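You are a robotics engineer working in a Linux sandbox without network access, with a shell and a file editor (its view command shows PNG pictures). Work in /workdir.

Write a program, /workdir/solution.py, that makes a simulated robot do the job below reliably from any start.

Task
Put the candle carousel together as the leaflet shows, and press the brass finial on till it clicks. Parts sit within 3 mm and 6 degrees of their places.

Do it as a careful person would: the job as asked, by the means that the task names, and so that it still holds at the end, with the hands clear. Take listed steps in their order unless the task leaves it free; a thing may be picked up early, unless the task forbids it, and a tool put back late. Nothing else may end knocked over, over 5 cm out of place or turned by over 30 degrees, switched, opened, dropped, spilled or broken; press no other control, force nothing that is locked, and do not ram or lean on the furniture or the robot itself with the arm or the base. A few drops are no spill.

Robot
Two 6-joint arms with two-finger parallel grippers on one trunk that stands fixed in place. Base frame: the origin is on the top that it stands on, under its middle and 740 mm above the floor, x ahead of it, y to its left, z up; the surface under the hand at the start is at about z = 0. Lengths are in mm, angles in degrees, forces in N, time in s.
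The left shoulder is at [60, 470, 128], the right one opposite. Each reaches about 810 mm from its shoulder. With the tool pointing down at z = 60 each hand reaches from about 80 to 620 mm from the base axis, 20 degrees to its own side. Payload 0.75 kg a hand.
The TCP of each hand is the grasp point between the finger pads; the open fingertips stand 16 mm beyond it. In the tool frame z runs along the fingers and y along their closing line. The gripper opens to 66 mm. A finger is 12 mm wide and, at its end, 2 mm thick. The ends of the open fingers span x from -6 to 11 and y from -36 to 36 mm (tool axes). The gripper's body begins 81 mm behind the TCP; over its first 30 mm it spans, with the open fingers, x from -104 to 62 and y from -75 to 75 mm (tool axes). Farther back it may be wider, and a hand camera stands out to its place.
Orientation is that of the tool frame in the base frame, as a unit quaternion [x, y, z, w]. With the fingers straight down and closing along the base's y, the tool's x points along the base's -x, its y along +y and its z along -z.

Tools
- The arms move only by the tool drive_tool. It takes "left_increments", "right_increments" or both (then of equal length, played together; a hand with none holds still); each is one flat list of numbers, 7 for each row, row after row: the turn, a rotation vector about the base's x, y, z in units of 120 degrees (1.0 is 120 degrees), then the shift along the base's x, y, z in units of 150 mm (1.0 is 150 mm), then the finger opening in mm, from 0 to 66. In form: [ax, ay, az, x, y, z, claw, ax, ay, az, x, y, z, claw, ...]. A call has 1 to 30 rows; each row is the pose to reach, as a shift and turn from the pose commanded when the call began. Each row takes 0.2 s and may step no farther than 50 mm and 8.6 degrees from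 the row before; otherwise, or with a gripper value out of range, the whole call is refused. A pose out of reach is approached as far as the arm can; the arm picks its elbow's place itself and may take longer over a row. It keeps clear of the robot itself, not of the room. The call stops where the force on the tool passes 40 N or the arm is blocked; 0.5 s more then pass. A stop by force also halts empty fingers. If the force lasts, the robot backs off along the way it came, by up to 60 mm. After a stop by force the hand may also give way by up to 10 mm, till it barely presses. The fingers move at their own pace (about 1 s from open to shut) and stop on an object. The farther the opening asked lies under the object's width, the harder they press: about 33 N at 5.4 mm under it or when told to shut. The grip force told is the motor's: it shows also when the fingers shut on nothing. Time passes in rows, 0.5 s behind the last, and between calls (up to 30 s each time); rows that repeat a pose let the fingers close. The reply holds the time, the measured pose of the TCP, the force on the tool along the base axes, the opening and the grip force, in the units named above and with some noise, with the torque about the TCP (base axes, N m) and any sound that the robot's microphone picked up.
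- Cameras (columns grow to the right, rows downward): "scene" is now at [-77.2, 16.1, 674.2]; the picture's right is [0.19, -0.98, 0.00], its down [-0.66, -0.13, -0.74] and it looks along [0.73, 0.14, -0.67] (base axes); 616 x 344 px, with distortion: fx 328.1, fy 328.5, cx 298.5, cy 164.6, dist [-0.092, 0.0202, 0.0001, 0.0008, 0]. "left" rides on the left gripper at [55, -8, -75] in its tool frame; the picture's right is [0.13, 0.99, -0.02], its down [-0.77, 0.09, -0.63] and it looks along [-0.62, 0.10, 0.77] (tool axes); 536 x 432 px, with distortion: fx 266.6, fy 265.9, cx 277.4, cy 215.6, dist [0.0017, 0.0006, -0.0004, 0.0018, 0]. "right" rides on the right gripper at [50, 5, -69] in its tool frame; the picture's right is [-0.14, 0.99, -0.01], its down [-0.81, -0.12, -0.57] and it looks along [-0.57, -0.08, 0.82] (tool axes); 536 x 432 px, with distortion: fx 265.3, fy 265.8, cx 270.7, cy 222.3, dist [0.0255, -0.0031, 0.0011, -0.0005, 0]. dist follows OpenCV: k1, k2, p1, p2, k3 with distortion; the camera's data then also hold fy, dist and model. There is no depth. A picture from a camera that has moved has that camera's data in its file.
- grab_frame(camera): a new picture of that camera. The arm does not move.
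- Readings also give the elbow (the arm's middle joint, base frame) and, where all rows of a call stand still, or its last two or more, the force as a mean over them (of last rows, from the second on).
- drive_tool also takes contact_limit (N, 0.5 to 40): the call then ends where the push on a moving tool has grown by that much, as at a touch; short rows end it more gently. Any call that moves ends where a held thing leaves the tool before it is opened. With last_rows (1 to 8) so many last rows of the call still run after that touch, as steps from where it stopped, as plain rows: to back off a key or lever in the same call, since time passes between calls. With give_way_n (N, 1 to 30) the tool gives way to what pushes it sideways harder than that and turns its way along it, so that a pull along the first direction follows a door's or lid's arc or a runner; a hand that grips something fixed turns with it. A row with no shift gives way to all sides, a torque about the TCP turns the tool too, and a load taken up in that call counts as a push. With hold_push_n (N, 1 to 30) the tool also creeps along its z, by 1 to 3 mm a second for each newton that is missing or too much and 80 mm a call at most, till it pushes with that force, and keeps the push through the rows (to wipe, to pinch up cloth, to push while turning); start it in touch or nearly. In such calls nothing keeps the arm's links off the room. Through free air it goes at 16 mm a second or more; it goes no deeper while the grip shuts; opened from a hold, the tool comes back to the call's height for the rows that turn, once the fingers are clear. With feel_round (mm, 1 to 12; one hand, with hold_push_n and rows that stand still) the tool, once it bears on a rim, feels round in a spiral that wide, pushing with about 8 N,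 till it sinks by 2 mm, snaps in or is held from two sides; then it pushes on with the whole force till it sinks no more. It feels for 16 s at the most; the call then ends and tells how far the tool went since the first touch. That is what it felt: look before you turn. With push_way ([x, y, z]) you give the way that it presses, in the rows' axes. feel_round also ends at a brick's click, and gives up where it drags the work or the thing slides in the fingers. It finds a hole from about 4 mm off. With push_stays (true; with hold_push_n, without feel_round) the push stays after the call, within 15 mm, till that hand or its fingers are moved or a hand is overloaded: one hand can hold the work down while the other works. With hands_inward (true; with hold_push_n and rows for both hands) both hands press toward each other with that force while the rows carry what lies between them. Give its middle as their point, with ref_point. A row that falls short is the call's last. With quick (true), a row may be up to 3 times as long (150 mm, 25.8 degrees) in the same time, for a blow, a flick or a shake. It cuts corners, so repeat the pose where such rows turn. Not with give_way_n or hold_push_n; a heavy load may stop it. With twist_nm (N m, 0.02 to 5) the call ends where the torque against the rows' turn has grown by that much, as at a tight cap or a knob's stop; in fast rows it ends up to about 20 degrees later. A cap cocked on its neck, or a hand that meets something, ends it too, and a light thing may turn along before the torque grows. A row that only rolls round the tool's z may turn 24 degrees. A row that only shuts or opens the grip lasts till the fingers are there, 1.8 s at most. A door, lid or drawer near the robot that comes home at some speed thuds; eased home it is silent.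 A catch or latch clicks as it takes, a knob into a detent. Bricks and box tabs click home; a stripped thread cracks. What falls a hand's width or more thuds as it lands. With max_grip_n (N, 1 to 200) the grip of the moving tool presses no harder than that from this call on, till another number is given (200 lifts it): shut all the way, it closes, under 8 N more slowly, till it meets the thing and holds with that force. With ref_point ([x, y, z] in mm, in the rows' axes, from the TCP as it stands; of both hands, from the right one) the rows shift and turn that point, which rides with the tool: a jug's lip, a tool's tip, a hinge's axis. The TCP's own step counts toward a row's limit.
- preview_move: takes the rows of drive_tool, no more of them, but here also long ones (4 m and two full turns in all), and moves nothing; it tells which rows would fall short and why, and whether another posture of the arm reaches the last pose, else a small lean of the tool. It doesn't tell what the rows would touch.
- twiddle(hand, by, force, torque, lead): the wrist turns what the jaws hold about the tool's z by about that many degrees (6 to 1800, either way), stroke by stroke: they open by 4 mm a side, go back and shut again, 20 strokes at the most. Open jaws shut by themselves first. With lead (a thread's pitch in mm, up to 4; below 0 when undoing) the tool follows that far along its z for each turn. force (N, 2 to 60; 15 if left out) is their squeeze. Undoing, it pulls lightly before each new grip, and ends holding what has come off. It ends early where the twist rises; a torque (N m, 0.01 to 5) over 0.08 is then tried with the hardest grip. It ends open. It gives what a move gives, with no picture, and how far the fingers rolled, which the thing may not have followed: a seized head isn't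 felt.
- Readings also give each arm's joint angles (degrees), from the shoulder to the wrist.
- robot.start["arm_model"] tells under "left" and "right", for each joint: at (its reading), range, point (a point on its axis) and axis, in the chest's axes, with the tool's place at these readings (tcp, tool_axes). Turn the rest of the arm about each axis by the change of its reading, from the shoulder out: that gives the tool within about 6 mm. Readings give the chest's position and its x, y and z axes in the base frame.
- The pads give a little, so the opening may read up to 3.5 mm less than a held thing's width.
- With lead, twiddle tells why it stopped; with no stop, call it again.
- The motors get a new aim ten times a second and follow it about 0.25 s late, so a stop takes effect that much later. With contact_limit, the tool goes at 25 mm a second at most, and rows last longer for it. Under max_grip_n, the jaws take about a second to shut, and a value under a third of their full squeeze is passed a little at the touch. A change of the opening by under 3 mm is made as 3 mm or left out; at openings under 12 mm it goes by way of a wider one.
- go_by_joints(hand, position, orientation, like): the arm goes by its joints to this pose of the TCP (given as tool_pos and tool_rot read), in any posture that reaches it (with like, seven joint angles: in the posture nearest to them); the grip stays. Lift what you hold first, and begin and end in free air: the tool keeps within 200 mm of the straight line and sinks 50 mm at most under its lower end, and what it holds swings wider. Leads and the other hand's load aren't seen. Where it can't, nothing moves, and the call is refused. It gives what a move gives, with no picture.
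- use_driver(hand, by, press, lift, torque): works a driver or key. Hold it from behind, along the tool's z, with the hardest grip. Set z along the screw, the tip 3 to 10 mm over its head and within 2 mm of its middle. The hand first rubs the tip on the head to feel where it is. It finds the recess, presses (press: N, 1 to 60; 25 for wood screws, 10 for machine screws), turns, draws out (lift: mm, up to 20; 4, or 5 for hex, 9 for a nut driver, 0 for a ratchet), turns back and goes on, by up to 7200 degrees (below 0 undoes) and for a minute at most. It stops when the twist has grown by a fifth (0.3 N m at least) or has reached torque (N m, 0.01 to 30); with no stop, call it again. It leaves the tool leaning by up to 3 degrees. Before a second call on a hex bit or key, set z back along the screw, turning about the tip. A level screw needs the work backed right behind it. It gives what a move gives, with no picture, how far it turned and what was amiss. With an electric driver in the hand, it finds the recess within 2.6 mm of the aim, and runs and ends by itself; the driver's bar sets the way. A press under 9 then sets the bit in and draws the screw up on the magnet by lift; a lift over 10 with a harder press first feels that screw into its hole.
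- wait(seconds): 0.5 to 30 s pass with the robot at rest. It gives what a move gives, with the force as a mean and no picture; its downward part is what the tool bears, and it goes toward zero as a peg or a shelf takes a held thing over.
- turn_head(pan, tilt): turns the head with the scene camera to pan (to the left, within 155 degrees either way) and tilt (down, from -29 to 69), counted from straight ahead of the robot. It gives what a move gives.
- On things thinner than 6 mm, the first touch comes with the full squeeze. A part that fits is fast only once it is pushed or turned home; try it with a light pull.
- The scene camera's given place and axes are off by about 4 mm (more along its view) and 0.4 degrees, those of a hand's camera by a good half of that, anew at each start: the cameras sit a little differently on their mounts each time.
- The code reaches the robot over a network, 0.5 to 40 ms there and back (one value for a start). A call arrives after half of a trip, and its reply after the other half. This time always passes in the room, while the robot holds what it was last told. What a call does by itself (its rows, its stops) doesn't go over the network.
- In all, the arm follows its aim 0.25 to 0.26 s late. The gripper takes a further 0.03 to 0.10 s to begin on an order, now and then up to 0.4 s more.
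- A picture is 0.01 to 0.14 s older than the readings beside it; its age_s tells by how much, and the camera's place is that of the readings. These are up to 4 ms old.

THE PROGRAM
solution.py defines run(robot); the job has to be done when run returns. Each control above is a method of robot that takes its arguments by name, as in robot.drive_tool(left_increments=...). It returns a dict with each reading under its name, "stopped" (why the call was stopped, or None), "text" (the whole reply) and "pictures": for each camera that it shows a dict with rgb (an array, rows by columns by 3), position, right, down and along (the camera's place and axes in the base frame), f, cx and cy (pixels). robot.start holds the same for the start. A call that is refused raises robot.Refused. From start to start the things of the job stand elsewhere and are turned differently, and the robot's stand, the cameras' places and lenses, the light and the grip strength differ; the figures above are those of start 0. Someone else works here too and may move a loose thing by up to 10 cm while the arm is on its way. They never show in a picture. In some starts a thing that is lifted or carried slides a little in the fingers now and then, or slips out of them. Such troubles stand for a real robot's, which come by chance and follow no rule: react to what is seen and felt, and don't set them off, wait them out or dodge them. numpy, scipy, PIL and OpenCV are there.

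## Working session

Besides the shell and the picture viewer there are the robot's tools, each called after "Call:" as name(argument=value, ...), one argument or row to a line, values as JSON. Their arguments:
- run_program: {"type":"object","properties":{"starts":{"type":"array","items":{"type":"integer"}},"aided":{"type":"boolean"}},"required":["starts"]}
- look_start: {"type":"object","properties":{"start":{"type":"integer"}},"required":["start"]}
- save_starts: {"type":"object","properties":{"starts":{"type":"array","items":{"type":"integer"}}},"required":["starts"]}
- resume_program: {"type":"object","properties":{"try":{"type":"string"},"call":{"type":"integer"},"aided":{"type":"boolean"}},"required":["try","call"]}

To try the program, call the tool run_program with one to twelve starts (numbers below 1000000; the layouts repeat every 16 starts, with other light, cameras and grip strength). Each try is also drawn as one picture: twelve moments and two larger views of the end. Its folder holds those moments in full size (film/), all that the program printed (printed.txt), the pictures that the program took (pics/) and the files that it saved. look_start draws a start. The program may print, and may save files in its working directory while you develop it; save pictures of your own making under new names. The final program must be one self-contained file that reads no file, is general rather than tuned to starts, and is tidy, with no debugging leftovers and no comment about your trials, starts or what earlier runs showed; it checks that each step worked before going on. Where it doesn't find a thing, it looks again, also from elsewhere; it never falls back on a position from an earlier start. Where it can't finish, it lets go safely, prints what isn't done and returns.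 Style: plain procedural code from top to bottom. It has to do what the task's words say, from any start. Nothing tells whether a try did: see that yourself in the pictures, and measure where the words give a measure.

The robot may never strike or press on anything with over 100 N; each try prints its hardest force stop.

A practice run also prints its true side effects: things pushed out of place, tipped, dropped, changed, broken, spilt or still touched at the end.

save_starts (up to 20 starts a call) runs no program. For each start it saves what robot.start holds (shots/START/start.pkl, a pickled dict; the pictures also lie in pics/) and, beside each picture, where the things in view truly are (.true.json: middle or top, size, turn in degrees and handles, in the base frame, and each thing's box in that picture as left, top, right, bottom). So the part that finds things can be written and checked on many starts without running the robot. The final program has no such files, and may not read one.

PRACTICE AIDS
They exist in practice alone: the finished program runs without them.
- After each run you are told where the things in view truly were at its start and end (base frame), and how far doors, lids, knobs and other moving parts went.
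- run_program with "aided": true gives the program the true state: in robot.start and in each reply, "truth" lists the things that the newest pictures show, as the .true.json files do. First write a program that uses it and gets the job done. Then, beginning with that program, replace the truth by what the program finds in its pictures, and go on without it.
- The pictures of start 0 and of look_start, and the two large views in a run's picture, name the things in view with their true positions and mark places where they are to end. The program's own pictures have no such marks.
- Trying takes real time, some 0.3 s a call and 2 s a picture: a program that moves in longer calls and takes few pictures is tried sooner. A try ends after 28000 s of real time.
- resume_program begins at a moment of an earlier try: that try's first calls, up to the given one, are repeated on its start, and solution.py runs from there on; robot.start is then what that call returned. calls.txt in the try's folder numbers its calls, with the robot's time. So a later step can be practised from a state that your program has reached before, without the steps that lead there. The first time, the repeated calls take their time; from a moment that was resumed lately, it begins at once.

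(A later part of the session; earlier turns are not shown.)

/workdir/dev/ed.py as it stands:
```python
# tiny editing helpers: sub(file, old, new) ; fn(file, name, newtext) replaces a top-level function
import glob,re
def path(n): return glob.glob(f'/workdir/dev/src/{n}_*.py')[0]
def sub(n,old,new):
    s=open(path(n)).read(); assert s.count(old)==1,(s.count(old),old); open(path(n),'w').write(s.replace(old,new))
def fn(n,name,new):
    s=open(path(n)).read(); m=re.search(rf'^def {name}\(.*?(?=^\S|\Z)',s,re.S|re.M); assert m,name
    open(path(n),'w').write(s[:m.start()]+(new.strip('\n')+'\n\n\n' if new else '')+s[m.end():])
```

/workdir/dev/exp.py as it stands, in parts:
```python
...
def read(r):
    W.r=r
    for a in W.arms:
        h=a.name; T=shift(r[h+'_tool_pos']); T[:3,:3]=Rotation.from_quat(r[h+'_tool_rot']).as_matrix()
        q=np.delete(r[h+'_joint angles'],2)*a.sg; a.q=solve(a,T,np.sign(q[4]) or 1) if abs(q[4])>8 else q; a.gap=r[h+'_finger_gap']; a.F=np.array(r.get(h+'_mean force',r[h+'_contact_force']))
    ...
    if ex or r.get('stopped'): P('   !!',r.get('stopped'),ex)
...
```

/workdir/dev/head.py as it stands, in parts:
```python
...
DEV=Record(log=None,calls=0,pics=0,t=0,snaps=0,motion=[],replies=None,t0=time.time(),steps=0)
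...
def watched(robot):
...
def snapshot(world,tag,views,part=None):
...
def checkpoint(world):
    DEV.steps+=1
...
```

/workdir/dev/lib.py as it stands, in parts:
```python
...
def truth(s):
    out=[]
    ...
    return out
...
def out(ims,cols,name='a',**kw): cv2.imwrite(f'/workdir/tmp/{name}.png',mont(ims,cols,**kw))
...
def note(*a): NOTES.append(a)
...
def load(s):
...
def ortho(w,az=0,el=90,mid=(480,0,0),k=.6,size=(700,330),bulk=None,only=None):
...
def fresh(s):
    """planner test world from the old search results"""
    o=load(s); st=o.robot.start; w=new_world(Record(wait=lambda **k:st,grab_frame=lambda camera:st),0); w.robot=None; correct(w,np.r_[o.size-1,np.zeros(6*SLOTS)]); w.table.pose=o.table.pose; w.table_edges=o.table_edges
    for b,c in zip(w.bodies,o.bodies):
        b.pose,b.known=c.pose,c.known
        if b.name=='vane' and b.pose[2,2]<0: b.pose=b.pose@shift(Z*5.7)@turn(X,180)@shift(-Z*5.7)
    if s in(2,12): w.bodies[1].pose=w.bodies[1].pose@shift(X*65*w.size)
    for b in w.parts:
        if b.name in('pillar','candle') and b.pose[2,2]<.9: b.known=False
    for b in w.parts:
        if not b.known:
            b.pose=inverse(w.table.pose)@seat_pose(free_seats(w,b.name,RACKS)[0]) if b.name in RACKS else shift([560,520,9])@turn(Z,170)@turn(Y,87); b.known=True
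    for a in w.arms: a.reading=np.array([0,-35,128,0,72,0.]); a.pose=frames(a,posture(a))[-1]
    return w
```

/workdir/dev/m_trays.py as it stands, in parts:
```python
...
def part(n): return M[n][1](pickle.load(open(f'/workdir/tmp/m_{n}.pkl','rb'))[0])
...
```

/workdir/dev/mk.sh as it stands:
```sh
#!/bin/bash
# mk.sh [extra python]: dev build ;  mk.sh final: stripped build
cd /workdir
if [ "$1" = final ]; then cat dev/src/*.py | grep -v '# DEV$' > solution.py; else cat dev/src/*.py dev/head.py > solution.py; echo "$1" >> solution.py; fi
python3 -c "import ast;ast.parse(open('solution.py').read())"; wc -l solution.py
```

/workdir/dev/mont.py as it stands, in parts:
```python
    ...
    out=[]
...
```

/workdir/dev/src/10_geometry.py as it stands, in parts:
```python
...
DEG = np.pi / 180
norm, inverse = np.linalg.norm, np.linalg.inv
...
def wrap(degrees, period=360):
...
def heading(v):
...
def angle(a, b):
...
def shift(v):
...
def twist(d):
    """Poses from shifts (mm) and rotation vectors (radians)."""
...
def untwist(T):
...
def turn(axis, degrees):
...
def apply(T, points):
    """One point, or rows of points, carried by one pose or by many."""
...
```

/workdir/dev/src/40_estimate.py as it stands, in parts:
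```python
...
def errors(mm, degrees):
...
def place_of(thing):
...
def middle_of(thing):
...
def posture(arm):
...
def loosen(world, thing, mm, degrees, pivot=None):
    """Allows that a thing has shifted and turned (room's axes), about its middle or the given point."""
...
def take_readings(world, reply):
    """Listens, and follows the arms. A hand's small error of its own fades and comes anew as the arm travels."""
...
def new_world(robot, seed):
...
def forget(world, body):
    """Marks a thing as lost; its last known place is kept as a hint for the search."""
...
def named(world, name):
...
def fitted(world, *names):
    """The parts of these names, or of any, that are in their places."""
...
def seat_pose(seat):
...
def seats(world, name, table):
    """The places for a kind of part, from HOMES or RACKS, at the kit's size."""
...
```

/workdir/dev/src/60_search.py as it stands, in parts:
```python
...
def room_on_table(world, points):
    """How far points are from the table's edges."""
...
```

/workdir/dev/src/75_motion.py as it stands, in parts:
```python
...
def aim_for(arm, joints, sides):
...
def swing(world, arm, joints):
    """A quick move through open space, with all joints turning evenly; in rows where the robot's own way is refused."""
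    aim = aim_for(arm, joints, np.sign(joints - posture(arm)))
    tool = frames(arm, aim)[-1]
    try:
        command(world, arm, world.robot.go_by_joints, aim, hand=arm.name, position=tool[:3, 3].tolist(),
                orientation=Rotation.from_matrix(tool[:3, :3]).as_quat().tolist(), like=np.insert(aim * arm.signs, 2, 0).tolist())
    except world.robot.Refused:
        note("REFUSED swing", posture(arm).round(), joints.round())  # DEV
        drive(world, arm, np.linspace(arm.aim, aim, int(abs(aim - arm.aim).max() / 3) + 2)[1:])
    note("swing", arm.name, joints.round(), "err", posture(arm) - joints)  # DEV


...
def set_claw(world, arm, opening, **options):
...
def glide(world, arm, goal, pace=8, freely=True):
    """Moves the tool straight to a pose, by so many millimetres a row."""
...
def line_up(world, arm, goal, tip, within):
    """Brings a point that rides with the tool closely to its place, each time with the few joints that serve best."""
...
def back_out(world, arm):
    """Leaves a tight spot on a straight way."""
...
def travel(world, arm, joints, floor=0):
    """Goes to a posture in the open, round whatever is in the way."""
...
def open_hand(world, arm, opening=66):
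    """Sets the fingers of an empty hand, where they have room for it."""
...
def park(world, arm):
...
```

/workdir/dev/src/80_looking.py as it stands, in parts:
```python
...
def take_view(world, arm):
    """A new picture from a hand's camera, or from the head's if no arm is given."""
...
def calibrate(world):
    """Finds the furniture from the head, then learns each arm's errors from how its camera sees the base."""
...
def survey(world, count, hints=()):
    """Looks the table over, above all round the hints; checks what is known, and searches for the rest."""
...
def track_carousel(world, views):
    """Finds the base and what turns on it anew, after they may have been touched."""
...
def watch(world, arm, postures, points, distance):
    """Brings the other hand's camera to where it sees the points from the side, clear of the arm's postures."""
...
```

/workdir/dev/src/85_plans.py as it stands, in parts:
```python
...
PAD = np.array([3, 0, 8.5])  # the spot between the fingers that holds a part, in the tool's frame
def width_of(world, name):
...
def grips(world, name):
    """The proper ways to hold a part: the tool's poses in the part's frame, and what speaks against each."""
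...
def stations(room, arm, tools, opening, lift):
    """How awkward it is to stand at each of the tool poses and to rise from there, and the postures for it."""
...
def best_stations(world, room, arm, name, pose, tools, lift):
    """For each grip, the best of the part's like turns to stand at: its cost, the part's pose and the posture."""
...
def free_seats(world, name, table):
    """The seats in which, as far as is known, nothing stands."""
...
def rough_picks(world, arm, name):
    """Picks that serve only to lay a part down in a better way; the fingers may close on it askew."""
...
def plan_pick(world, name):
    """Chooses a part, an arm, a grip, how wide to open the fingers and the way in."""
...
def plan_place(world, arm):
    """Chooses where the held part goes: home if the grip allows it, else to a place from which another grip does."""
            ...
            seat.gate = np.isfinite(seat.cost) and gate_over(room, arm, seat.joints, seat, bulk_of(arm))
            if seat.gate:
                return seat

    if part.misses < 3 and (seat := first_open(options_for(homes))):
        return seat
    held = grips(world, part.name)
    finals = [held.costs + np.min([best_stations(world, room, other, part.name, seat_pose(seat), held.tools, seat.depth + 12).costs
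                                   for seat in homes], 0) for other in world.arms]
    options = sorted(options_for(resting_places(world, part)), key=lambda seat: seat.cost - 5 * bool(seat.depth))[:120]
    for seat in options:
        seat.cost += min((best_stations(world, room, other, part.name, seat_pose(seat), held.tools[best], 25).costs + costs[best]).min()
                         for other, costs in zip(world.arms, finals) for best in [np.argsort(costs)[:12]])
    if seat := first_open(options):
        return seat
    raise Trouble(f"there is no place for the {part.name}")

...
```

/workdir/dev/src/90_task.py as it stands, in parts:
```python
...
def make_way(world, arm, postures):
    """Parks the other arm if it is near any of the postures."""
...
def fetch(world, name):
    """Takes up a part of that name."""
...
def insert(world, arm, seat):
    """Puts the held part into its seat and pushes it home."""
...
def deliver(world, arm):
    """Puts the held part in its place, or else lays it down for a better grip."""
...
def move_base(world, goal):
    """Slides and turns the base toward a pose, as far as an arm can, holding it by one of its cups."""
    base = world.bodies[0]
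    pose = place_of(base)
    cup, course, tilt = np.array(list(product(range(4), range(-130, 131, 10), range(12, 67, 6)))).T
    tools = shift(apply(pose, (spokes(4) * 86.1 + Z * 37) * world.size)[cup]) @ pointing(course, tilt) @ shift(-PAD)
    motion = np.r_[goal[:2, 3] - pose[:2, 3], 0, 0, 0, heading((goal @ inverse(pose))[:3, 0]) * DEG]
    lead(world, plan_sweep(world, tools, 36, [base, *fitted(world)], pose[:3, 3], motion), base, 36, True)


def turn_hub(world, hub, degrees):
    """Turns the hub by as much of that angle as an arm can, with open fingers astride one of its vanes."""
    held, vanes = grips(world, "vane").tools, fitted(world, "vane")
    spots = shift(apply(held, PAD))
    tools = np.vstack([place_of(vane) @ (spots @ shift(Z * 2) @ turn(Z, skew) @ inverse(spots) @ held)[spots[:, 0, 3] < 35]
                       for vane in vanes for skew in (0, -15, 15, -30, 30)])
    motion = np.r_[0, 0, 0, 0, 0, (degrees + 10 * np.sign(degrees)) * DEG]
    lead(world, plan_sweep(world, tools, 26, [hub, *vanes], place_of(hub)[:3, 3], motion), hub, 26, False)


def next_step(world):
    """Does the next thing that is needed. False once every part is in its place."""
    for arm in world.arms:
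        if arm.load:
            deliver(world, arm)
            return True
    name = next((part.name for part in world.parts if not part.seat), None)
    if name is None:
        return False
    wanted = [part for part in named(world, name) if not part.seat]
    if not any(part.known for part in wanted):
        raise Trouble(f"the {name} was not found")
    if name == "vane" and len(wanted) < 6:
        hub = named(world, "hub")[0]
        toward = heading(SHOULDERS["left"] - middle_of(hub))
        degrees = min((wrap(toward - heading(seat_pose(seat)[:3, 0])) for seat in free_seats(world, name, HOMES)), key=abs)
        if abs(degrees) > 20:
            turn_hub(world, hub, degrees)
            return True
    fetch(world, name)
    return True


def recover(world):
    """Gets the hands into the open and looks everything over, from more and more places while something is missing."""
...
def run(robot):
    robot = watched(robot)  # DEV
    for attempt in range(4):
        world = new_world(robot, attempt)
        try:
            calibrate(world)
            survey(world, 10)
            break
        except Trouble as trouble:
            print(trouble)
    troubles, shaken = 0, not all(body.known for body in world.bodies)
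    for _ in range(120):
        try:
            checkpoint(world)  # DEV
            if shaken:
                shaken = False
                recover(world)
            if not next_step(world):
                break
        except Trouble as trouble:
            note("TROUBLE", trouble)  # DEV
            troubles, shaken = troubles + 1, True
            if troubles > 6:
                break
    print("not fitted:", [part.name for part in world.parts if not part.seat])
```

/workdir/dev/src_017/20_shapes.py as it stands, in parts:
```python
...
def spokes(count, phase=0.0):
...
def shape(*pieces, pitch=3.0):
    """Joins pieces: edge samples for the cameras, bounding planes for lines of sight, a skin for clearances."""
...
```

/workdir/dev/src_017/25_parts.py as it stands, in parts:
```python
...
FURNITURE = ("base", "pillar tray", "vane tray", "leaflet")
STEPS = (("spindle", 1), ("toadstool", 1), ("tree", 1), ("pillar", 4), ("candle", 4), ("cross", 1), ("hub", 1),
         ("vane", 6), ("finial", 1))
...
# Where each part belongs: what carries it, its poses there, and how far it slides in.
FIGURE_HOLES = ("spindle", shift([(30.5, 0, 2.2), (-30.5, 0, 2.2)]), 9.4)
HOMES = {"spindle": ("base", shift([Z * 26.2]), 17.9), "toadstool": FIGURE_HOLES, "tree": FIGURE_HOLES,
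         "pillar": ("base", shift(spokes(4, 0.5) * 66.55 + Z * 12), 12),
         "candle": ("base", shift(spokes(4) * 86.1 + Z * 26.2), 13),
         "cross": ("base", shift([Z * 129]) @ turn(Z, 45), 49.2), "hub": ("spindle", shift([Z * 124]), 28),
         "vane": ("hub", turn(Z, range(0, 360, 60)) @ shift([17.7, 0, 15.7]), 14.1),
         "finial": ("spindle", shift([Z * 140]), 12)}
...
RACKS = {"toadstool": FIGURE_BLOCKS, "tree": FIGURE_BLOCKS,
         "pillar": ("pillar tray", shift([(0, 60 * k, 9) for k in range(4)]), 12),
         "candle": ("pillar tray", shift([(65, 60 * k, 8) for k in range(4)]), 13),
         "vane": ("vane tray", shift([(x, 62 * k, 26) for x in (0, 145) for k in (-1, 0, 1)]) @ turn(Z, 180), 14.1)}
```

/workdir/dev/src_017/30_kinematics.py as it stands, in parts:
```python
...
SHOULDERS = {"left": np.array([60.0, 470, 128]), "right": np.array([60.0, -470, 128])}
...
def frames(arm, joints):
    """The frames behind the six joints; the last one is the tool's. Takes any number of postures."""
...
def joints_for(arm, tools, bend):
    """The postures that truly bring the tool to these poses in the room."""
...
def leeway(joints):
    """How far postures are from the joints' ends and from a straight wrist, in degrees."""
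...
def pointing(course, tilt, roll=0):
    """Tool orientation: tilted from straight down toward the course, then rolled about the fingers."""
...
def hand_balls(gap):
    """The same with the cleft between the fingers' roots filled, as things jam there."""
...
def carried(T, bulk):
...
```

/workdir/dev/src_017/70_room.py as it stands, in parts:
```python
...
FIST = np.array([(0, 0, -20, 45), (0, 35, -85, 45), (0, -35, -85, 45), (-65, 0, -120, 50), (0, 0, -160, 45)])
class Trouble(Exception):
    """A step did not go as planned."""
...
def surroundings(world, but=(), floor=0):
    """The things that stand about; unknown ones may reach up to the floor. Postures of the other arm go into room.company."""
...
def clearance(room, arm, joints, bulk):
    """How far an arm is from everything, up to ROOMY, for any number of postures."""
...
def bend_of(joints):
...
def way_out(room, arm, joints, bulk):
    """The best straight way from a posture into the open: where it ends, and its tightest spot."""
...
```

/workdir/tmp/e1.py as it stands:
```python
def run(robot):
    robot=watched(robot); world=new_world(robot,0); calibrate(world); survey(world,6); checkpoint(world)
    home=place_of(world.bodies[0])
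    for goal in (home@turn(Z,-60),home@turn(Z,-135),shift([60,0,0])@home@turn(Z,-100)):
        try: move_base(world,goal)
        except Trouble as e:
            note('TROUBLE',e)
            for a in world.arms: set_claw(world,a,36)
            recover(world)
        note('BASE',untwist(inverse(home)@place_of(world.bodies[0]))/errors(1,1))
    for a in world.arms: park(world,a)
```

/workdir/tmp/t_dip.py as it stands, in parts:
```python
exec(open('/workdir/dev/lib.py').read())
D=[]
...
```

```bash
cd /workdir && for s in 1 5; do grep -E "TURN|led|gap|TROUBLE|BASE|REFUSED" runs/019_start$s/log.txt | cut -c1-200; done; python3 dev/snaps.py 019_start1 0 200 turned
```

```text
#38 TURN base left -60.00 5.82 [-53.  32.  81.  -4.  56.  19.] [-39.  36.  73. -12.  71.  95.]
#45 gap 21.20 30.80
#48 led -15.00 [-5.64  6.2  -0.42  0.    0.   10.26] hand [ -2.69 -15.81   0.86  -0.74  -0.23 -11.44] F [4.9, -12.0, -1.3]
#51 led -30.00 [-6.95 16.22 -0.3   0.    0.   18.16] hand [ -5.63 -25.79  -0.01  -1.01   0.4  -18.33] F [-10.1, 4.4, 0.0]
#54 led -45.00 [-9.43 26.04 -0.33  0.01  0.   26.26] hand [-10.26 -37.09  -0.01  -0.89   0.18 -26.96] F [-10.8, 4.7, -1.3]
#57 led -60.00 [-13.53  36.58  -0.34   0.01   0.    35.65] hand [-18.05 -49.54  -1.42  -0.84   0.58 -36.96] F [-14.3, 5.3, 0.4]
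#59 BASE [ 25.42  29.24   0.11  -0.    -0.01 -24.2 ]
#59 TURN base left -110.80 5.80 [ -52.   40.   66.   17.   81. -116.] [-38.  46.  56.  -4.  60.  14.]
#71 gap 21.20 30.00
#74 led -18.47 [-2.36  9.22  0.02  0.    0.    4.88] hand [  1.41 -25.54  -0.38  -0.81  -0.    -6.31] F [2.2, -12.5, 0.2]
#75 TROUBLE the left arm stopped short: stopped in row 6 (left hand): the held thing left the tool; the commanded pose is now the measured one
#91 BASE [ 28.63  37.06  -1.3   -0.    -0.02 -33.91]
#91 TURN base right -66.09 5.86 [ 43.  47.  57.  30.  66. -77.] [ 57.  47.  57. -10.  47.  18.]
#100 gap 21.20 29.80
#103 led -16.52 [-11.36  -1.05   0.06   0.     0.     3.52] hand [29.87  3.39  0.26  0.13 -0.74 -8.69] F [10.0, -1.3, 2.0]
#106 TROUBLE the base is not where it was
#124 BASE [ 22.13  39.62  -0.7   -0.01  -0.02 -56.97]
#35 TURN base right -60.00 5.81 [ 38.  44.  58.   4.  67. -23.] [ 40.  28.  86. -10.  56.  45.]
#42 gap 20.40 33.30
#45 led -20.00 [  0.8  -13.98  -0.11   0.    -0.    11.22] hand [  0.9   16.12  -1.37   0.31  -0.05 -11.03] F [10.5, 11.9, -1.9]
#48 led -40.00 [  7.23 -27.66   0.55   0.    -0.    22.04] hand [  4.26  29.37  -2.04   0.14  -0.25 -21.11] F [9.0, 6.9, -3.3]
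#51 led -60.00 [ 16.17 -38.51   0.92   0.    -0.    31.53] hand [  9.62  42.73  -2.33   0.13  -0.44 -31.24] F [9.6, 6.1, -3.3]
#53 BASE [-25.2  -32.79   1.01  -0.     0.   -28.42]
#53 TURN base right -106.58 5.75 [37. 28. 87. -2. 53.  8.] [ 52.  27.  88. -10.  72. 132.]
#60 gap 20.40 33.20
#63 led -22.20 [  1.91 -16.83   0.2    0.    -0.    13.68] hand [  1.76  19.13  -2.04   0.02  -0.04 -14.07] F [9.5, 7.4, -4.2]
#66 TROUBLE the base is not where it was
#97 BASE [-44.51 -45.01   1.83   0.     0.01 -43.69]
#97 TURN base right -56.31 5.68 [ 33.  21.  98.   9.  52. -42.] [38. 26. 89. -7. 54. 28.]
#104 gap 20.40 32.80
#107 TROUBLE the base is not where it was
#124 BASE [-43.07 -44.32   1.65  -0.     0.01 -43.59]
12
```

View /workdir/tmp/a.png

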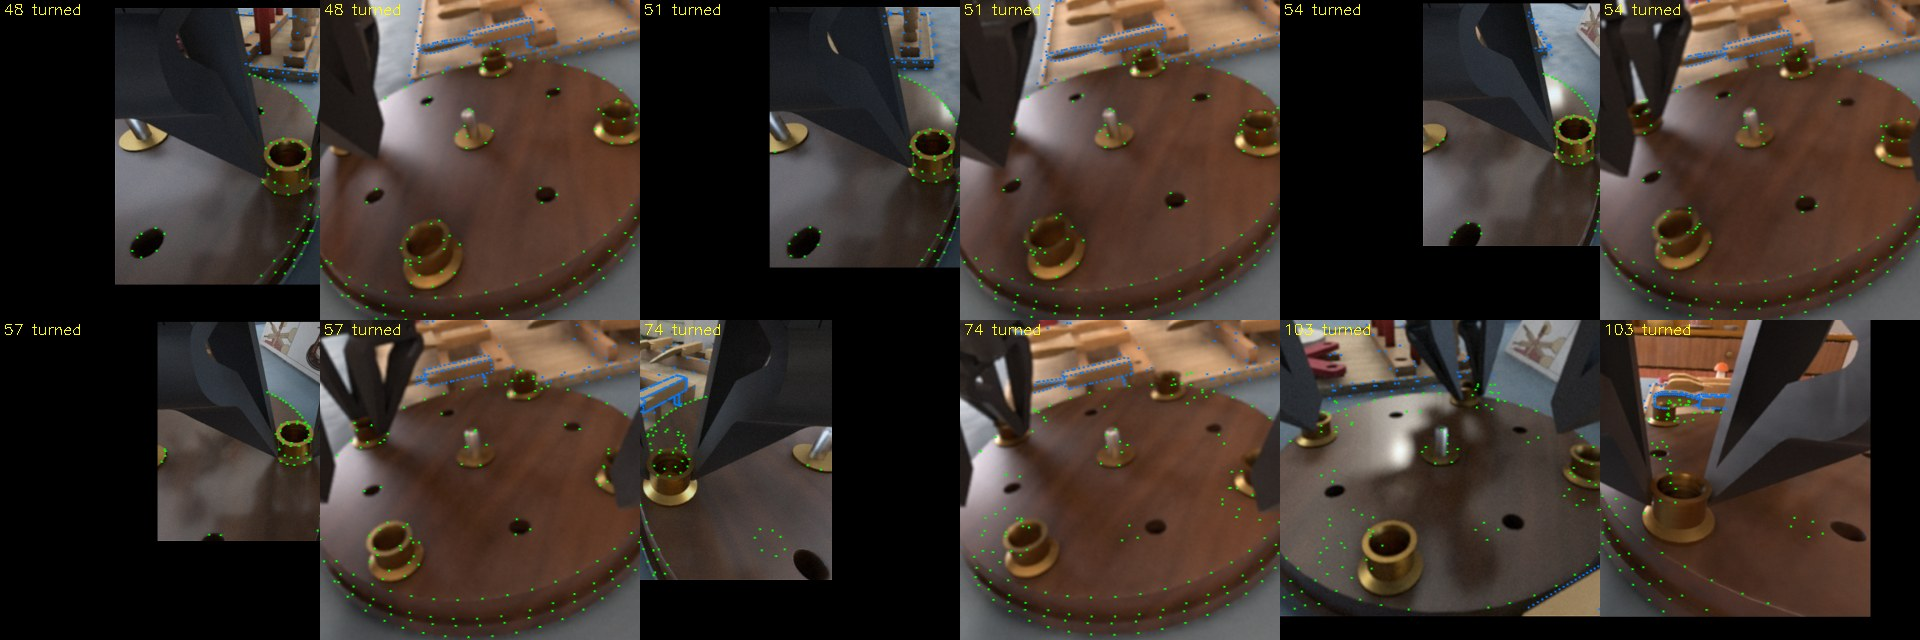

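```bash
cd /workdir
python3 - <<'E'
import sys; sys.path.insert(0,'/workdir/dev')
from ed import *
fn(75,'command','''
def command(world, control, aims, **arguments):
    """Calls the robot, and keeps track of the arms' aims and of their loads."""
    reply = control(**arguments)
    take_readings(world, reply)
    halted = (reply["stopped"] or "commanded pose is now" in reply["text"]
              or any(abs(arm.reading - aim).max() > 25 for arm, aim in aims))
    for arm, aim in aims:
        arm.aim = arm.reading if halted else aim
    for arm in world.arms:
        if arm.load and arm.gap < arm.held_gap / 3:
            lost, arm.load = arm.load, None
            forget(world, lost)
            raise Trouble(f"the {lost.name} slipped out of the fingers")
    if halted:
        raise Trouble(f"a move stopped short: {reply['stopped']}")
''')
sub(75,"command(world, arm, world.robot.go_by_joints, aim,","command(world, world.robot.go_by_joints, [(arm, aim)],")
fn(75,'drive','''
def play(world, tracks, **options):
    """One call with a row for each aim, for one arm or for both."""
    for arm, aims in tracks:
        start, tools = frames(arm, arm.aim)[-1], frames(arm, aims)[:, -1]
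        turns = Rotation.from_matrix(tools[:, :3, :3] @ start[:3, :3].T).as_rotvec(degrees=True)
        rows = np.c_[turns / 120, (tools[:, :3, 3] - start[:3, 3]) / 150, np.full(len(aims), arm.claw)]
        options[arm.name + "_increments"] = rows.round(7).ravel().tolist()
    command(world, world.robot.drive_tool, [(arm, aims[-1]) for arm, aims in tracks], **options)


def drive(world, arm, aims, **options):
    """Plays any number of aims; long steps are cut up."""
    tools = frames(arm, [arm.aim, *aims])[:, -1]
    strides = [max(norm(d[:3]) / 45, norm(d[3:]) / DEG / 8) for d in map(untwist, inverse(tools[:-1]) @ tools[1:])]
    aims = np.vstack([np.linspace(a, b, int(stride) + 2)[1:] for a, b, stride in zip([arm.aim, *aims], aims, strides)])
    for batch in np.array_split(aims, (len(aims) + 29) // 30):
        play(world, [(arm, batch)], **options)
''')
fn(85,'plan_sweep','''
def plan_sweep(world, teams, opening, riders, motion):
    """Chooses a team of arms, each with one of its tool poses, to lead the riders through most of a motion of the first."""
    room, fixed, hand = surroundings(world), surroundings(world, riders), hand_balls(opening)

    def best_way(arm, tools, sweep):
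        costs, joints = stations(room, arm, tools, opening, 20)
        valid = np.isfinite(costs)
        costs[valid] += stations(fixed, arm, sweep[-1] @ tools[valid], opening, 20)[0]
        for i in np.argsort(costs)[:np.isfinite(costs).sum()]:
            path = joints_for(arm, sweep @ tools[i], bend_of(joints[i]))
            if leeway(path).min() > 1 and abs(np.diff(path, axis=0)).max() < 14:
                gate = way_out(room, arm, joints[i], hand)
                if min(gate.tightest, clearance(fixed, arm, path, hand).min()) > 1:
                    return Record(cost=costs[i], arm=arm, tool=tools[i], path=path, gate=gate)

    pivot, eased, plans = shift(place_of(riders[0])[:3, 3]), np.sin(np.linspace(0, 90, 29) * DEG) ** 2, []
    for share, team in product((1, 0.8, 0.65, 0.5, 0.35, 0.2), teams):
        sweep = pivot @ twist(np.outer(share * eased, motion)) @ inverse(pivot)
        ways = [best_way(arm, tools, sweep) for arm, tools in team]
        if all(ways):
            plans.append(Record(cost=sum(way.cost + 3 / share for way in ways), ways=ways, sweep=sweep, opening=opening))
    if not plans:
        raise Trouble(f"the arms cannot move the {riders[0].name}")
    return min(plans, key=lambda plan: plan.cost)


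def plan_base_move(world, way, degrees):
    """Both hands take opposite cups, or the candles in them, and each keeps to its half of the base."""
    base, sides = world.bodies[0], []
    course, tilt = np.array(list(product(range(90, 271, 10), range(12, 67, 6)))).T
    tools = pointing(course, tilt) @ shift(-PAD)
    fists = carried(shift(CUPS[0] * world.size) @ tools, FIST)
    tools = tools[(fists[..., 0] - fists[..., 3]).min(1) > 10]
    for cup in CUPS * world.size:
        filled = any(norm(candle.seat.pose[:3, 3] - cup) < 1 for candle in fitted(world, "candle"))
        sides.append(np.vstack([place_of(base) @ shift(cup + Z * height * world.size) @ turn(Z, heading(cup)) @ tools
                                for height in ((25, 38) if filled else (10.8,))]))
    teams = [list(zip(world.arms, (sides[k], sides[k - 2]))) for k in range(4)]
    return plan_sweep(world, teams, 34, [base, *fitted(world)], np.r_[way, 0, 0, np.clip(degrees, -95, 95) * DEG])


def plan_hub_turn(world, degrees):
    """One hand goes astride a vane with open fingers; some of its way is lost in the play."""
    held, vanes = grips(world, "vane").tools, fitted(world, "vane")
    spots = shift(apply(held, PAD))
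    tools = np.vstack([place_of(vane) @ (spots @ shift(Z * 2) @ turn(Z, skew) @ inverse(spots) @ held)[spots[:, 0, 3] < 35]
                       for vane in vanes for skew in (0, -15, 15, -30, 30)])
    return plan_sweep(world, [[(arm, tools)] for arm in world.arms], 26, fitted(world, "hub") + vanes,
                      np.r_[0, 0, 0, 0, 0, (degrees + 10 * np.sign(degrees)) * DEG])


def way_to_better_place(world):
    """The free straight way that brings the base nearest to both arms, and how far it is from them before and after."""
    base = world.bodies[0]
    centre, room = place_of(base)[:3, 3], surroundings(world, [base, *fitted(world)])
    ways = np.array(list(product(range(-200, 41, 5), range(-120, 121, 5), [0.0])))
    free = room.fine.query(centre + 5 * Z + np.linspace(0 * ways, ways, 8))[0]
    ways = ways[free.min(0) >= min(base.shape.corners[:, 0].max() + 18, free[0, 0])]
    before, after = (np.max([norm((spots - shoulder)[..., :2], axis=-1) for shoulder in SHOULDERS.values()], 0)
                     for spots in (centre, centre + ways))
    best = (np.maximum(after, 590) + 0.1 * norm(ways, axis=1)).argmin()
    return ways[best], before, after[best]


def turn_toward(world, arm, name, within):
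    """The least turn of the carousel that brings a free seat so near to the side which the arm reaches best."""
    centre = place_of(world.bodies[0])[:3, 3]
    turns = [wrap(heading(SHOULDERS[arm.name] + 60 * X - centre) - heading(seat_pose(seat)[:3, 3] - place_of(seat.carrier)[:3, 3]))
             for seat in free_seats(world, name, HOMES)]
    least = min(turns, key=abs)
    return least - np.clip(least, -within, within)


def plan_preparation(world, name):
    """The move of the base or of the hub, if any, that is needed to bring a seat for that part within easy reach."""
    _, arm = min(((norm(middle_of(part) - SHOULDERS[arm.name]), arm) for part in named(world, name) for arm in world.arms
                  if part.known and not part.seat), key=lambda pair: pair[0])
    held, room, degrees = grips(world, name), surroundings(world), 0
    if name in ("toadstool", "tree", "pillar", "candle") and not any(
            (best_stations(world, room, arm, name, seat_pose(seat), held.tools, seat.depth + 12).costs + held.costs).min() < 4
            for seat in free_seats(world, name, HOMES)):
        degrees = turn_toward(world, arm, name, 90 if name == "pillar" else 40)
    way, before, after = way_to_better_place(world)
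    if degrees or before > max(680, after + 25):
        return plan_base_move(world, way, degrees)
    if name == "vane" and fitted(world, "vane") and turn_toward(world, arm, name, 25):
        return plan_hub_turn(world, turn_toward(world, arm, name, 0))
''')
sub(85,"ways=ways, sweep=sweep, opening=opening))","ways=ways, sweep=sweep, opening=opening,\n                                body=riders[0]))")
sub(25,'''FIGURE_HOLES = (''','''CUPS = spokes(4) * 86.1 + Z * 26.2
FIGURE_HOLES = (''')
sub(25,'shift(spokes(4) * 86.1 + Z * 26.2)','shift(CUPS)')
sub(25,'("toadstool", 1), ("tree", 1)','("tree", 1), ("toadstool", 1)')
fn(90,'move_base','');fn(90,'turn_hub','')
fn(90,'lead','''
def lead(world, plan):
    """Slides or turns the base, or turns the hub, as planned."""
    body, planned = plan.body, place_of(plan.body)
    note("TURN", body.name, heading(plan.sweep[-1][:3, 0]), (plan.sweep[-1] @ planned - planned)[:2, 3].round(), plan.cost, [(way.arm.name, way.path[0].round(), way.path[-1].round()) for way in plan.ways])  # DEV
    first = plan.ways[0]
    if body.name == "hub":
        watch(world, first.arm, [first.gate.joints, *first.path[::4]], apply(planned, spokes(24) * 80 + Z * 30), 220)
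    else:
        make_way(world, first.arm, [first.gate.joints])
    for way in plan.ways:
        open_hand(world, way.arm, plan.opening)
        travel(world, way.arm, way.gate.joints)
    track_carousel(world, [take_view(world, arm) for arm in world.arms])
    moved = place_of(body) @ inverse(planned)
    if any(norm((moved @ way.tool - way.tool)[:3, 3]) > 7 for way in plan.ways):
        return
    for way in plan.ways:
        glide(world, way.arm, moved @ way.tool, 6)
        line_up(world, way.arm, moved @ way.tool, PAD, 1)
    if body.name == "base":
        for arm in world.arms:
            set_claw(world, arm, 0, max_grip_n=25)
        note("gap", [arm.gap for arm in world.arms])  # DEV
    try:
        if min(arm.gap for arm in world.arms) < 8:
            raise Trouble("the fingers missed a cup")
        play(world, [(way.arm, aim_for(way.arm, way.path + posture(way.arm) - way.path[0], np.sign(np.gradient(way.path, axis=0))))
                     for way in plan.ways])
        note("swept", [(posture(way.arm) - way.path[-1], world.reply[way.arm.name + "_contact_force"], way.arm.gap) for way in plan.ways])  # DEV
        body.pose = inverse(place_of(body.parent)) @ plan.sweep[-1] @ place_of(body)
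    finally:
        for way in plan.ways:
            set_claw(world, way.arm, plan.opening)
    loosen(world, world.bodies[0], (3, 3, 0), (0, 0, 3))
    track_carousel(world, [take_view(world, arm) for arm in (*world.arms, None)])
    snapshot(world, "turned", world.views[-3:], body)  # DEV
    note("led", untwist(inverse(plan.sweep[-1] @ planned) @ place_of(body)) / errors(1, 1))  # DEV
    for way in plan.ways:
        back_out(world, way.arm)
''')
fn(90,'next_step','''
def next_step(world):
    """Does the next thing that is needed. False once every part is in its place."""
    for arm in world.arms:
        if arm.load:
            deliver(world, arm)
            return True
    name = next((part.name for part in world.parts if not part.seat), None)
    if name is None:
        return False
    if not any(part.known and not part.seat for part in named(world, name)):
        raise Trouble(f"the {name} was not found")
    if plan := plan_preparation(world, name):
        lead(world, plan)
    else:
        fetch(world, name)
    return True
''')
sub(85,'''                                   for seat in homes], 0) for other''','''                                   for seat in homes], 0, initial=30) for other''')
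sub(90,'''        except Trouble as trouble:
            note(''','''        except (Trouble, robot.Refused) as trouble:
            note(''')
s=open('dev/lib.py').read(); s=s.replace("for b,c in zip(w.bodies,o.bodies):","for b,c in zip(*(sorted(x.bodies,key=lambda b:b.name) for x in (w,o))):"); open('dev/lib.py','w').write(s)
E
cat > tmp/t_plan.py <<'E'
import sys; sys.path.insert(0,'dev')
from lib import *
from multiprocessing import Pool
DX=float(os.environ.get('DX',0))
def job(s):
    w=fresh(s); o=f'{s}:'; t0=time.time(); w.bodies[0].pose=shift(X*DX)@w.bodies[0].pose
    for name,n in STEPS:
        o+=f' |{name[:3]}'
        for it in range(2*n+8):
            if all(p.seat for p in named(w,name)): break
            try:
                if plan:=plan_preparation(w,name):
                    b=plan.body; p0=place_of(b); b.pose=inverse(place_of(b.parent))@plan.sweep[-1]@p0; a=heading(plan.sweep[-1][:3,0]); c=sum(x.cost for x in plan.ways)
                    if b.name=='hub': b.pose=b.pose@turn(Z,-10*np.sign(a)); o+=' H'
                    else: o+=f' B{a:.0f}/{norm((place_of(b)-p0)[:3,3]):.0f}'
                    if c>4: o+=f'[{c:.0f}]'
                    continue
                p=plan_pick(w,name); a=p.arm; part=p.part; a.reading=p.joints; a.pose=frames(a,p.joints)[-1]; a.load=part; a.gap=width_of(w,name); part.parent=a.hand; part.pose=inverse(p.grip); part.seat=None
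                o+=f' {a.name[0]}{angle(p.grip[:3,2],-Z):.0f}'+('f' if p.grip[2,0]>0.01 else '')+(f"[{c:.0f}]" if (c:=p.cost)>6 else "")
                q=plan_place(w,a); part.parent=q.carrier; part.pose=q.pose
                if q.carrier.name==HOMES[name][0]: part.seat=q
                else: o+='>'+q.carrier.name[:2]
                c=q.cost
                if c>3: o+=f'({c:.0f})'
                a.load=None
            except Trouble as e:
                o+=f' !!{e}'
                for a in w.arms:
                    if a.load: a.load.known=False; a.load=None
                break
    return o+f' {time.time()-t0:.0f}s'
for r in Pool(2).imap(job,[int(a) for a in sys.argv[1:]] or range(16)): print(r,flush=True)
E
timeout 570 python3 tmp/t_plan.py 0 1 10 4 15 7 | cut -c1-400
```

```text
0: |spi r36 |tre l24 |toa l30 |pil r42 r42 r36 r60 |can r18 r36 B-45/32 r24 B-95/18 r18 |cro r12 |hub l24 |van l12 H l12 H l12 H l12 H l12 H l58[57]>va(3) l12 |fin l54 57s
1: |spi r36 |tre l30 |toa l30 |pil r42 r42 r42 B-56/33[6] r42 |can r12 r18 B83/5[5] r18 B90/0[5] r18 |cro r18 |hub l24 |van l12 H l12 H l18 H l24 H l12 H l30[41]>ta(4) l6 |fin l48 61s
10: |spi B0/85[5] r36 |tre l42 |toa B-54/0[5] l30 |pil r42 r42 r18 r42 |can r18 r12 B47/0[5] r18 B76/0[4] r18 |cro r12 |hub l36 |van l30 H l30 H l30 H l30 H l21[43]>va(5) l30 H !!no grip reaches the vane |fin l60f[7] 64s
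4: |spi B0/54[4] r36 |tre l42 |toa B-55/0[5] l30 |pil r42 r42 r42 r18 |can r0 r18 r6 r12 |cro r0 |hub l42 |van l30 H l30 H l30 H l30 H l12[41]>va l30 H l77[55]>ta(32) H l24 |fin l48 73s
15: |spi r36 |tre l36 |toa l42 |pil r42 r42 r42 B42/25[5] r36 |can r18 r30 r42 B76/20 r30 |cro r18 |hub l24 |van l12 H l12 H l12 H l12 H l12 H l18 |fin l54 57s
7: |spi B0/98[4] r36 |tre l30 |toa l30 |pil r42 r42 r42 r60 |can r24 r24 B-73/0[4] r12 B-90/0 r18 |cro r18 |hub l12 |van l0 l6 H l6 H l6 H l6 H l18 |fin l60[8] 65s
```

```bash
cd /workdir && cat > tmp/t4.py <<'E'
import sys; sys.path.insert(0,'dev')
from lib import *
from multiprocessing import Pool
def job(s):
    w=fresh(s); rk=[seat_pose(x)[:3,3] for x in seats(w,'vane',RACKS)]; o=[]; ims=[]
    lv=[v for v in named(w,'vane') if min(norm(place_of(v)[:3,3]-r) for r in rk)>8]
    ps=[p for a in w.arms for p in rough_picks(w,a,'vane') if np.isfinite(p.cost)]
    for v in lv:
        P=place_of(v); d=apply(P,X*28)-SHOULDERS['left']; q=sorted([p for p in ps if p.part is v],key=lambda p:p.cost)
        t=f'{s} {P[:3,3].round()} dist {norm(d[:2]):.0f} rel {wrap(heading(P[:3,0])-heading(d)):.0f} roll {np.degrees(np.arcsin(P[2,1])):.0f} pitch {np.degrees(np.arcsin(P[2,0])):.0f} edge {room_on_table(w,P[:3,3]):.0f}'
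        if q: p=q[0]; T=P@p.grip; t+=f' n{len(q)} {p.arm.name} cost {p.cost-40:.1f} tilt {angle(T[:3,2],-Z):.0f} y {p.grip[:3,1]} spot {apply(p.grip,PAD).round()}'
        o.append(t)
    return '\n'.join(o),ortho(w,0,90,(580,100,0),1.1,(420,330))
R=Pool(2).map(job,range(16))
print('\n'.join(r[0] for r in R if r[0])); out([R[s][1] for s in (0,4,6,8,10,11,13,14)],4)
E
python3 tmp/t4.py
```

```text
0 [668. 134.  10.] dist 687 rel -105 roll -30 pitch -10 edge 27 n51 left cost 13.2 tilt 54 y [-0.59 -0.64 -0.49] spot [13. -1.  8.]
1 [643. 231.  18.] dist 658 rel 7 roll 0 pitch 0 edge 64 n60 left cost 0.5 tilt 30 y [-0.05  1.   -0.01] spot [15.  0.  9.]
1 [517. 188.  18.] dist 514 rel -143 roll 0 pitch -1 edge 187 n60 left cost 0.0 tilt 0 y [-0.03  1.   -0.  ] spot [15.  0.  9.]
2 [666. 244.  18.] dist 622 rel -152 roll -3 pitch -3 edge 62 n60 left cost 0.3 tilt 30 y [ 0.02 -1.   -0.05] spot [13. -0.  9.]
3 [382. 139.  15.] dist 489 rel 13 roll 2 pitch 5 edge 232 n109 left cost 7.0 tilt 0 y [-0.31  0.95 -0.01] spot [43.  0.  9.]
4 [464.  45.  24.] dist 598 rel 63 roll 1 pitch 0 edge 233 n120 left cost 0.5 tilt 30 y [ 0.02  1.   -0.01] spot [28.  0.  9.]
4 [648.  42.  12.] dist 752 rel -27 roll -29 pitch -10 edge 49 n2 left cost 15.4 tilt 54 y [-0.33  0.73  0.6 ] spot [14. -1.  9.]
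6 [614. 123.   5.] dist 666 rel -62 roll -29 pitch -10 edge 67 n60 left cost 6.4 tilt 42 y [-0.35  0.84  0.41] spot [14. -1.  9.]
7 [438. 389.  23.] dist 360 rel -162 roll 1 pitch -4 edge 233 n60 left cost 0.1 tilt 0 y [ 0.02 -1.    0.01] spot [13.  0.  9.]
7 [519. 254.  21.] dist 531 rel 30 roll 1 pitch 0 edge 161 n60 left cost 0.0 tilt 6 y [-0.02  1.   -0.02] spot [14.  0.  9.]
8 [619. 234.  19.] dist 579 rel -176 roll -1 pitch -4 edge 83 n60 left cost 0.4 tilt 18 y [ 0.1  -1.   -0.01] spot [13. -0.  9.]
8 [603.  54.  -7.] dist 701 rel 51 roll -15 pitch 0 edge 80 n7 left cost 11.1 tilt 42 y [0.33 0.91 0.24] spot [13. -1.  8.]
10 [691.  68.  11.] dist 762 rel -58 roll -30 pitch -10 edge 59
10 [476.  68.  11.] dist 595 rel 53 roll -5 pitch -6 edge 274 n60 left cost 1.1 tilt 12 y [0.02 1.   0.09] spot [13. -0.  9.]
11 [524. 219.  19.] dist 506 rel -137 roll 1 pitch -1 edge 197 n60 left cost 0.1 tilt 0 y [-0.01  1.   -0.01] spot [14.  0.  9.]
11 [629.  77.   5.] dist 681 rel 113 roll -29 pitch -10 edge 84 n60 left cost 1.5 tilt 36 y [ 0.07 -1.   -0.06] spot [13. -1.  9.]
12 [478. 159.   3.] dist 495 rel -157 roll -58 pitch 0 edge 220 n60 left cost 8.4 tilt 36 y [-0.22 -0.82 -0.53] spot [41. -2.  8.]
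12 [601. 159.   7.] dist 648 rel 30 roll -29 pitch -9 edge 97 n60 left cost 1.0 tilt 24 y [-0.09  0.99  0.13] spot [13. -1.  8.]
12 [460. 323.  19.] dist 424 rel -93 roll 2 pitch 0 edge 223 n60 left cost 2.0 tilt 0 y [-0.01 -1.    0.04] spot [41.  0.  9.]
13 [710. 103.   8.] dist 722 rel -151 roll -29 pitch -9 edge 9 n60 left cost 6.7 tilt 54 y [-0.35 -0.88 -0.33] spot [26. -1.  8.]
13 [414. 176.  16.] dist 486 rel 23 roll 3 pitch 5 edge 264 n60 left cost 0.6 tilt 6 y [-0.04  1.    0.03] spot [27.  0.  9.]
14 [645. 189.   8.] dist 658 rel -69 roll -30 pitch -9 edge 43 n60 left cost 6.7 tilt 48 y [-0.56  0.82  0.14] spot [13. -1.  8.]
```

View /workdir/tmp/a.png

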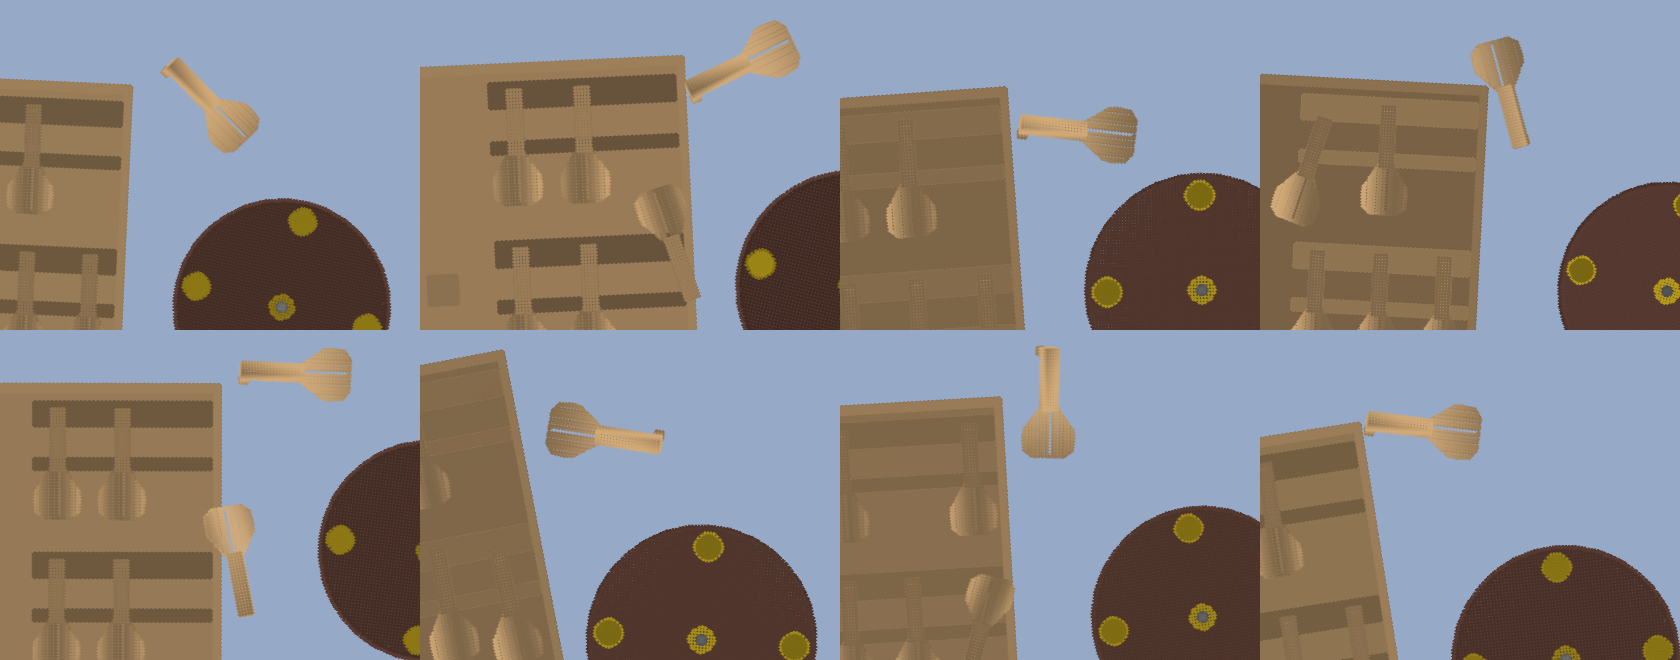

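```bash
cd /workdir && cat > tmp/t5.py <<'E'
import sys; sys.path.insert(0,'dev')
from lib import *
st=pickle.load(open('shots/10/start.pkl','rb'))
m=st['arm_model']['left']; print([j['range'] for j in m['joints']] if 'joints' in m else m.keys())
for s in (4,10,26,13,0):
    print(s,[(t['name'][:4],t['centre'],t.get('yaw')) for t in truth(s) if t['name'] in('base','vane')])
E
python3 tmp/t5.py; grep -l preview runs/*/solution.py
```

```text
dict_keys(['at', 'range', 'point', 'axis', 'slides', 'tcp', 'tool_axes'])
4 [('base', [469.0, -103.0, 21.0], 76.0), ('vane', [508.0, 59.0, 27.0], 19.0), ('vane', [455.0, 134.0, 27.0], -178.0)]
10 [('base', [528.0, -101.0, 17.0], 82.0), ('vane', [520.0, 74.0, 8.0], 11.0), ('vane', [471.0, 179.0, 23.0], 179.0)]
26 [('base', [528.0, -101.0, 17.0], 82.0), ('vane', [520.0, 74.0, 8.0], 11.0), ('vane', [471.0, 179.0, 23.0], 179.0)]
13 [('base', [467.0, -42.0, 16.0], 99.0), ('vane', [456.0, 159.0, 22.0], -15.0), ('vane', [453.0, 218.0, 22.0], -177.0), ('vane', [450.0, 277.0, 22.0], -177.0)]
0 [('base', [446.0, 33.0, 20.0], 76.0), ('vane', [444.0, 209.0, 26.0], 177.0), ('vane', [447.0, 266.0, 26.0], 177.0)]
runs/011_start0/solution.py
runs/012_start0/solution.py
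```

```bash
cd /workdir && python3 -c "
import pickle
st=pickle.load(open('shots/10/start.pkl','rb')); print(st['arm_model']['left']['range'])"
cat > tmp/e1.py <<'E'
def run(robot):
    raw=robot; robot=watched(robot); world=new_world(robot,0); calibrate(world); survey(world,8); checkpoint(world)
    home=place_of(world.bodies[0])
    for p in named(world,'vane'): note('VANE',p.known,apply(inverse(world.arms[0].parent.pose)@place_of(p),0*Z),heading(place_of(p)[:3,0]))
    for deg in (-45,-90,90):
        try: lead(world,plan_base_move(world,way_to_better_place(world)[0],deg))
        except Trouble as e:
            note('TROUBLE',e); recover(world)
        note('BASE',untwist(inverse(home)@place_of(world.bodies[0]))/errors(1,1))
    for a in world.arms: park(world,a)
    a=world.arms[0]
    for q in ([0,61,28,0,50,0],[0,63,28,0,50,0],[0,65,28,0,50,0],[0,67,28,0,50,0],[0,60,25,0,50,0],[0,60,22,0,50,0],[0,60,19,0,50,0],[0,60,15,0,50,0],[0,65,20,0,50,0]):
        start,T=frames(a,a.aim)[-1],frames(a,q)[-1]
        row=np.r_[Rotation.from_matrix(T[:3,:3]@start[:3,:3].T).as_rotvec(degrees=True)/120,(T[:3,3]-start[:3,3])/150,66]
        note('PREVIEW',q,raw.preview_move(left_increments=row.tolist())['text'][:300].replace('\n',' '))
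E
bash dev/mk.sh "$(cat tmp/e1.py)"
```

```text
[[-175.0, 175.0], [-104.0, 70.0], [0.0, 0.0], [2.0, 178.0], [-175.0, 175.0], [-105.0, 126.0], [-175.0, 175.0]]
2138 solution.py
```

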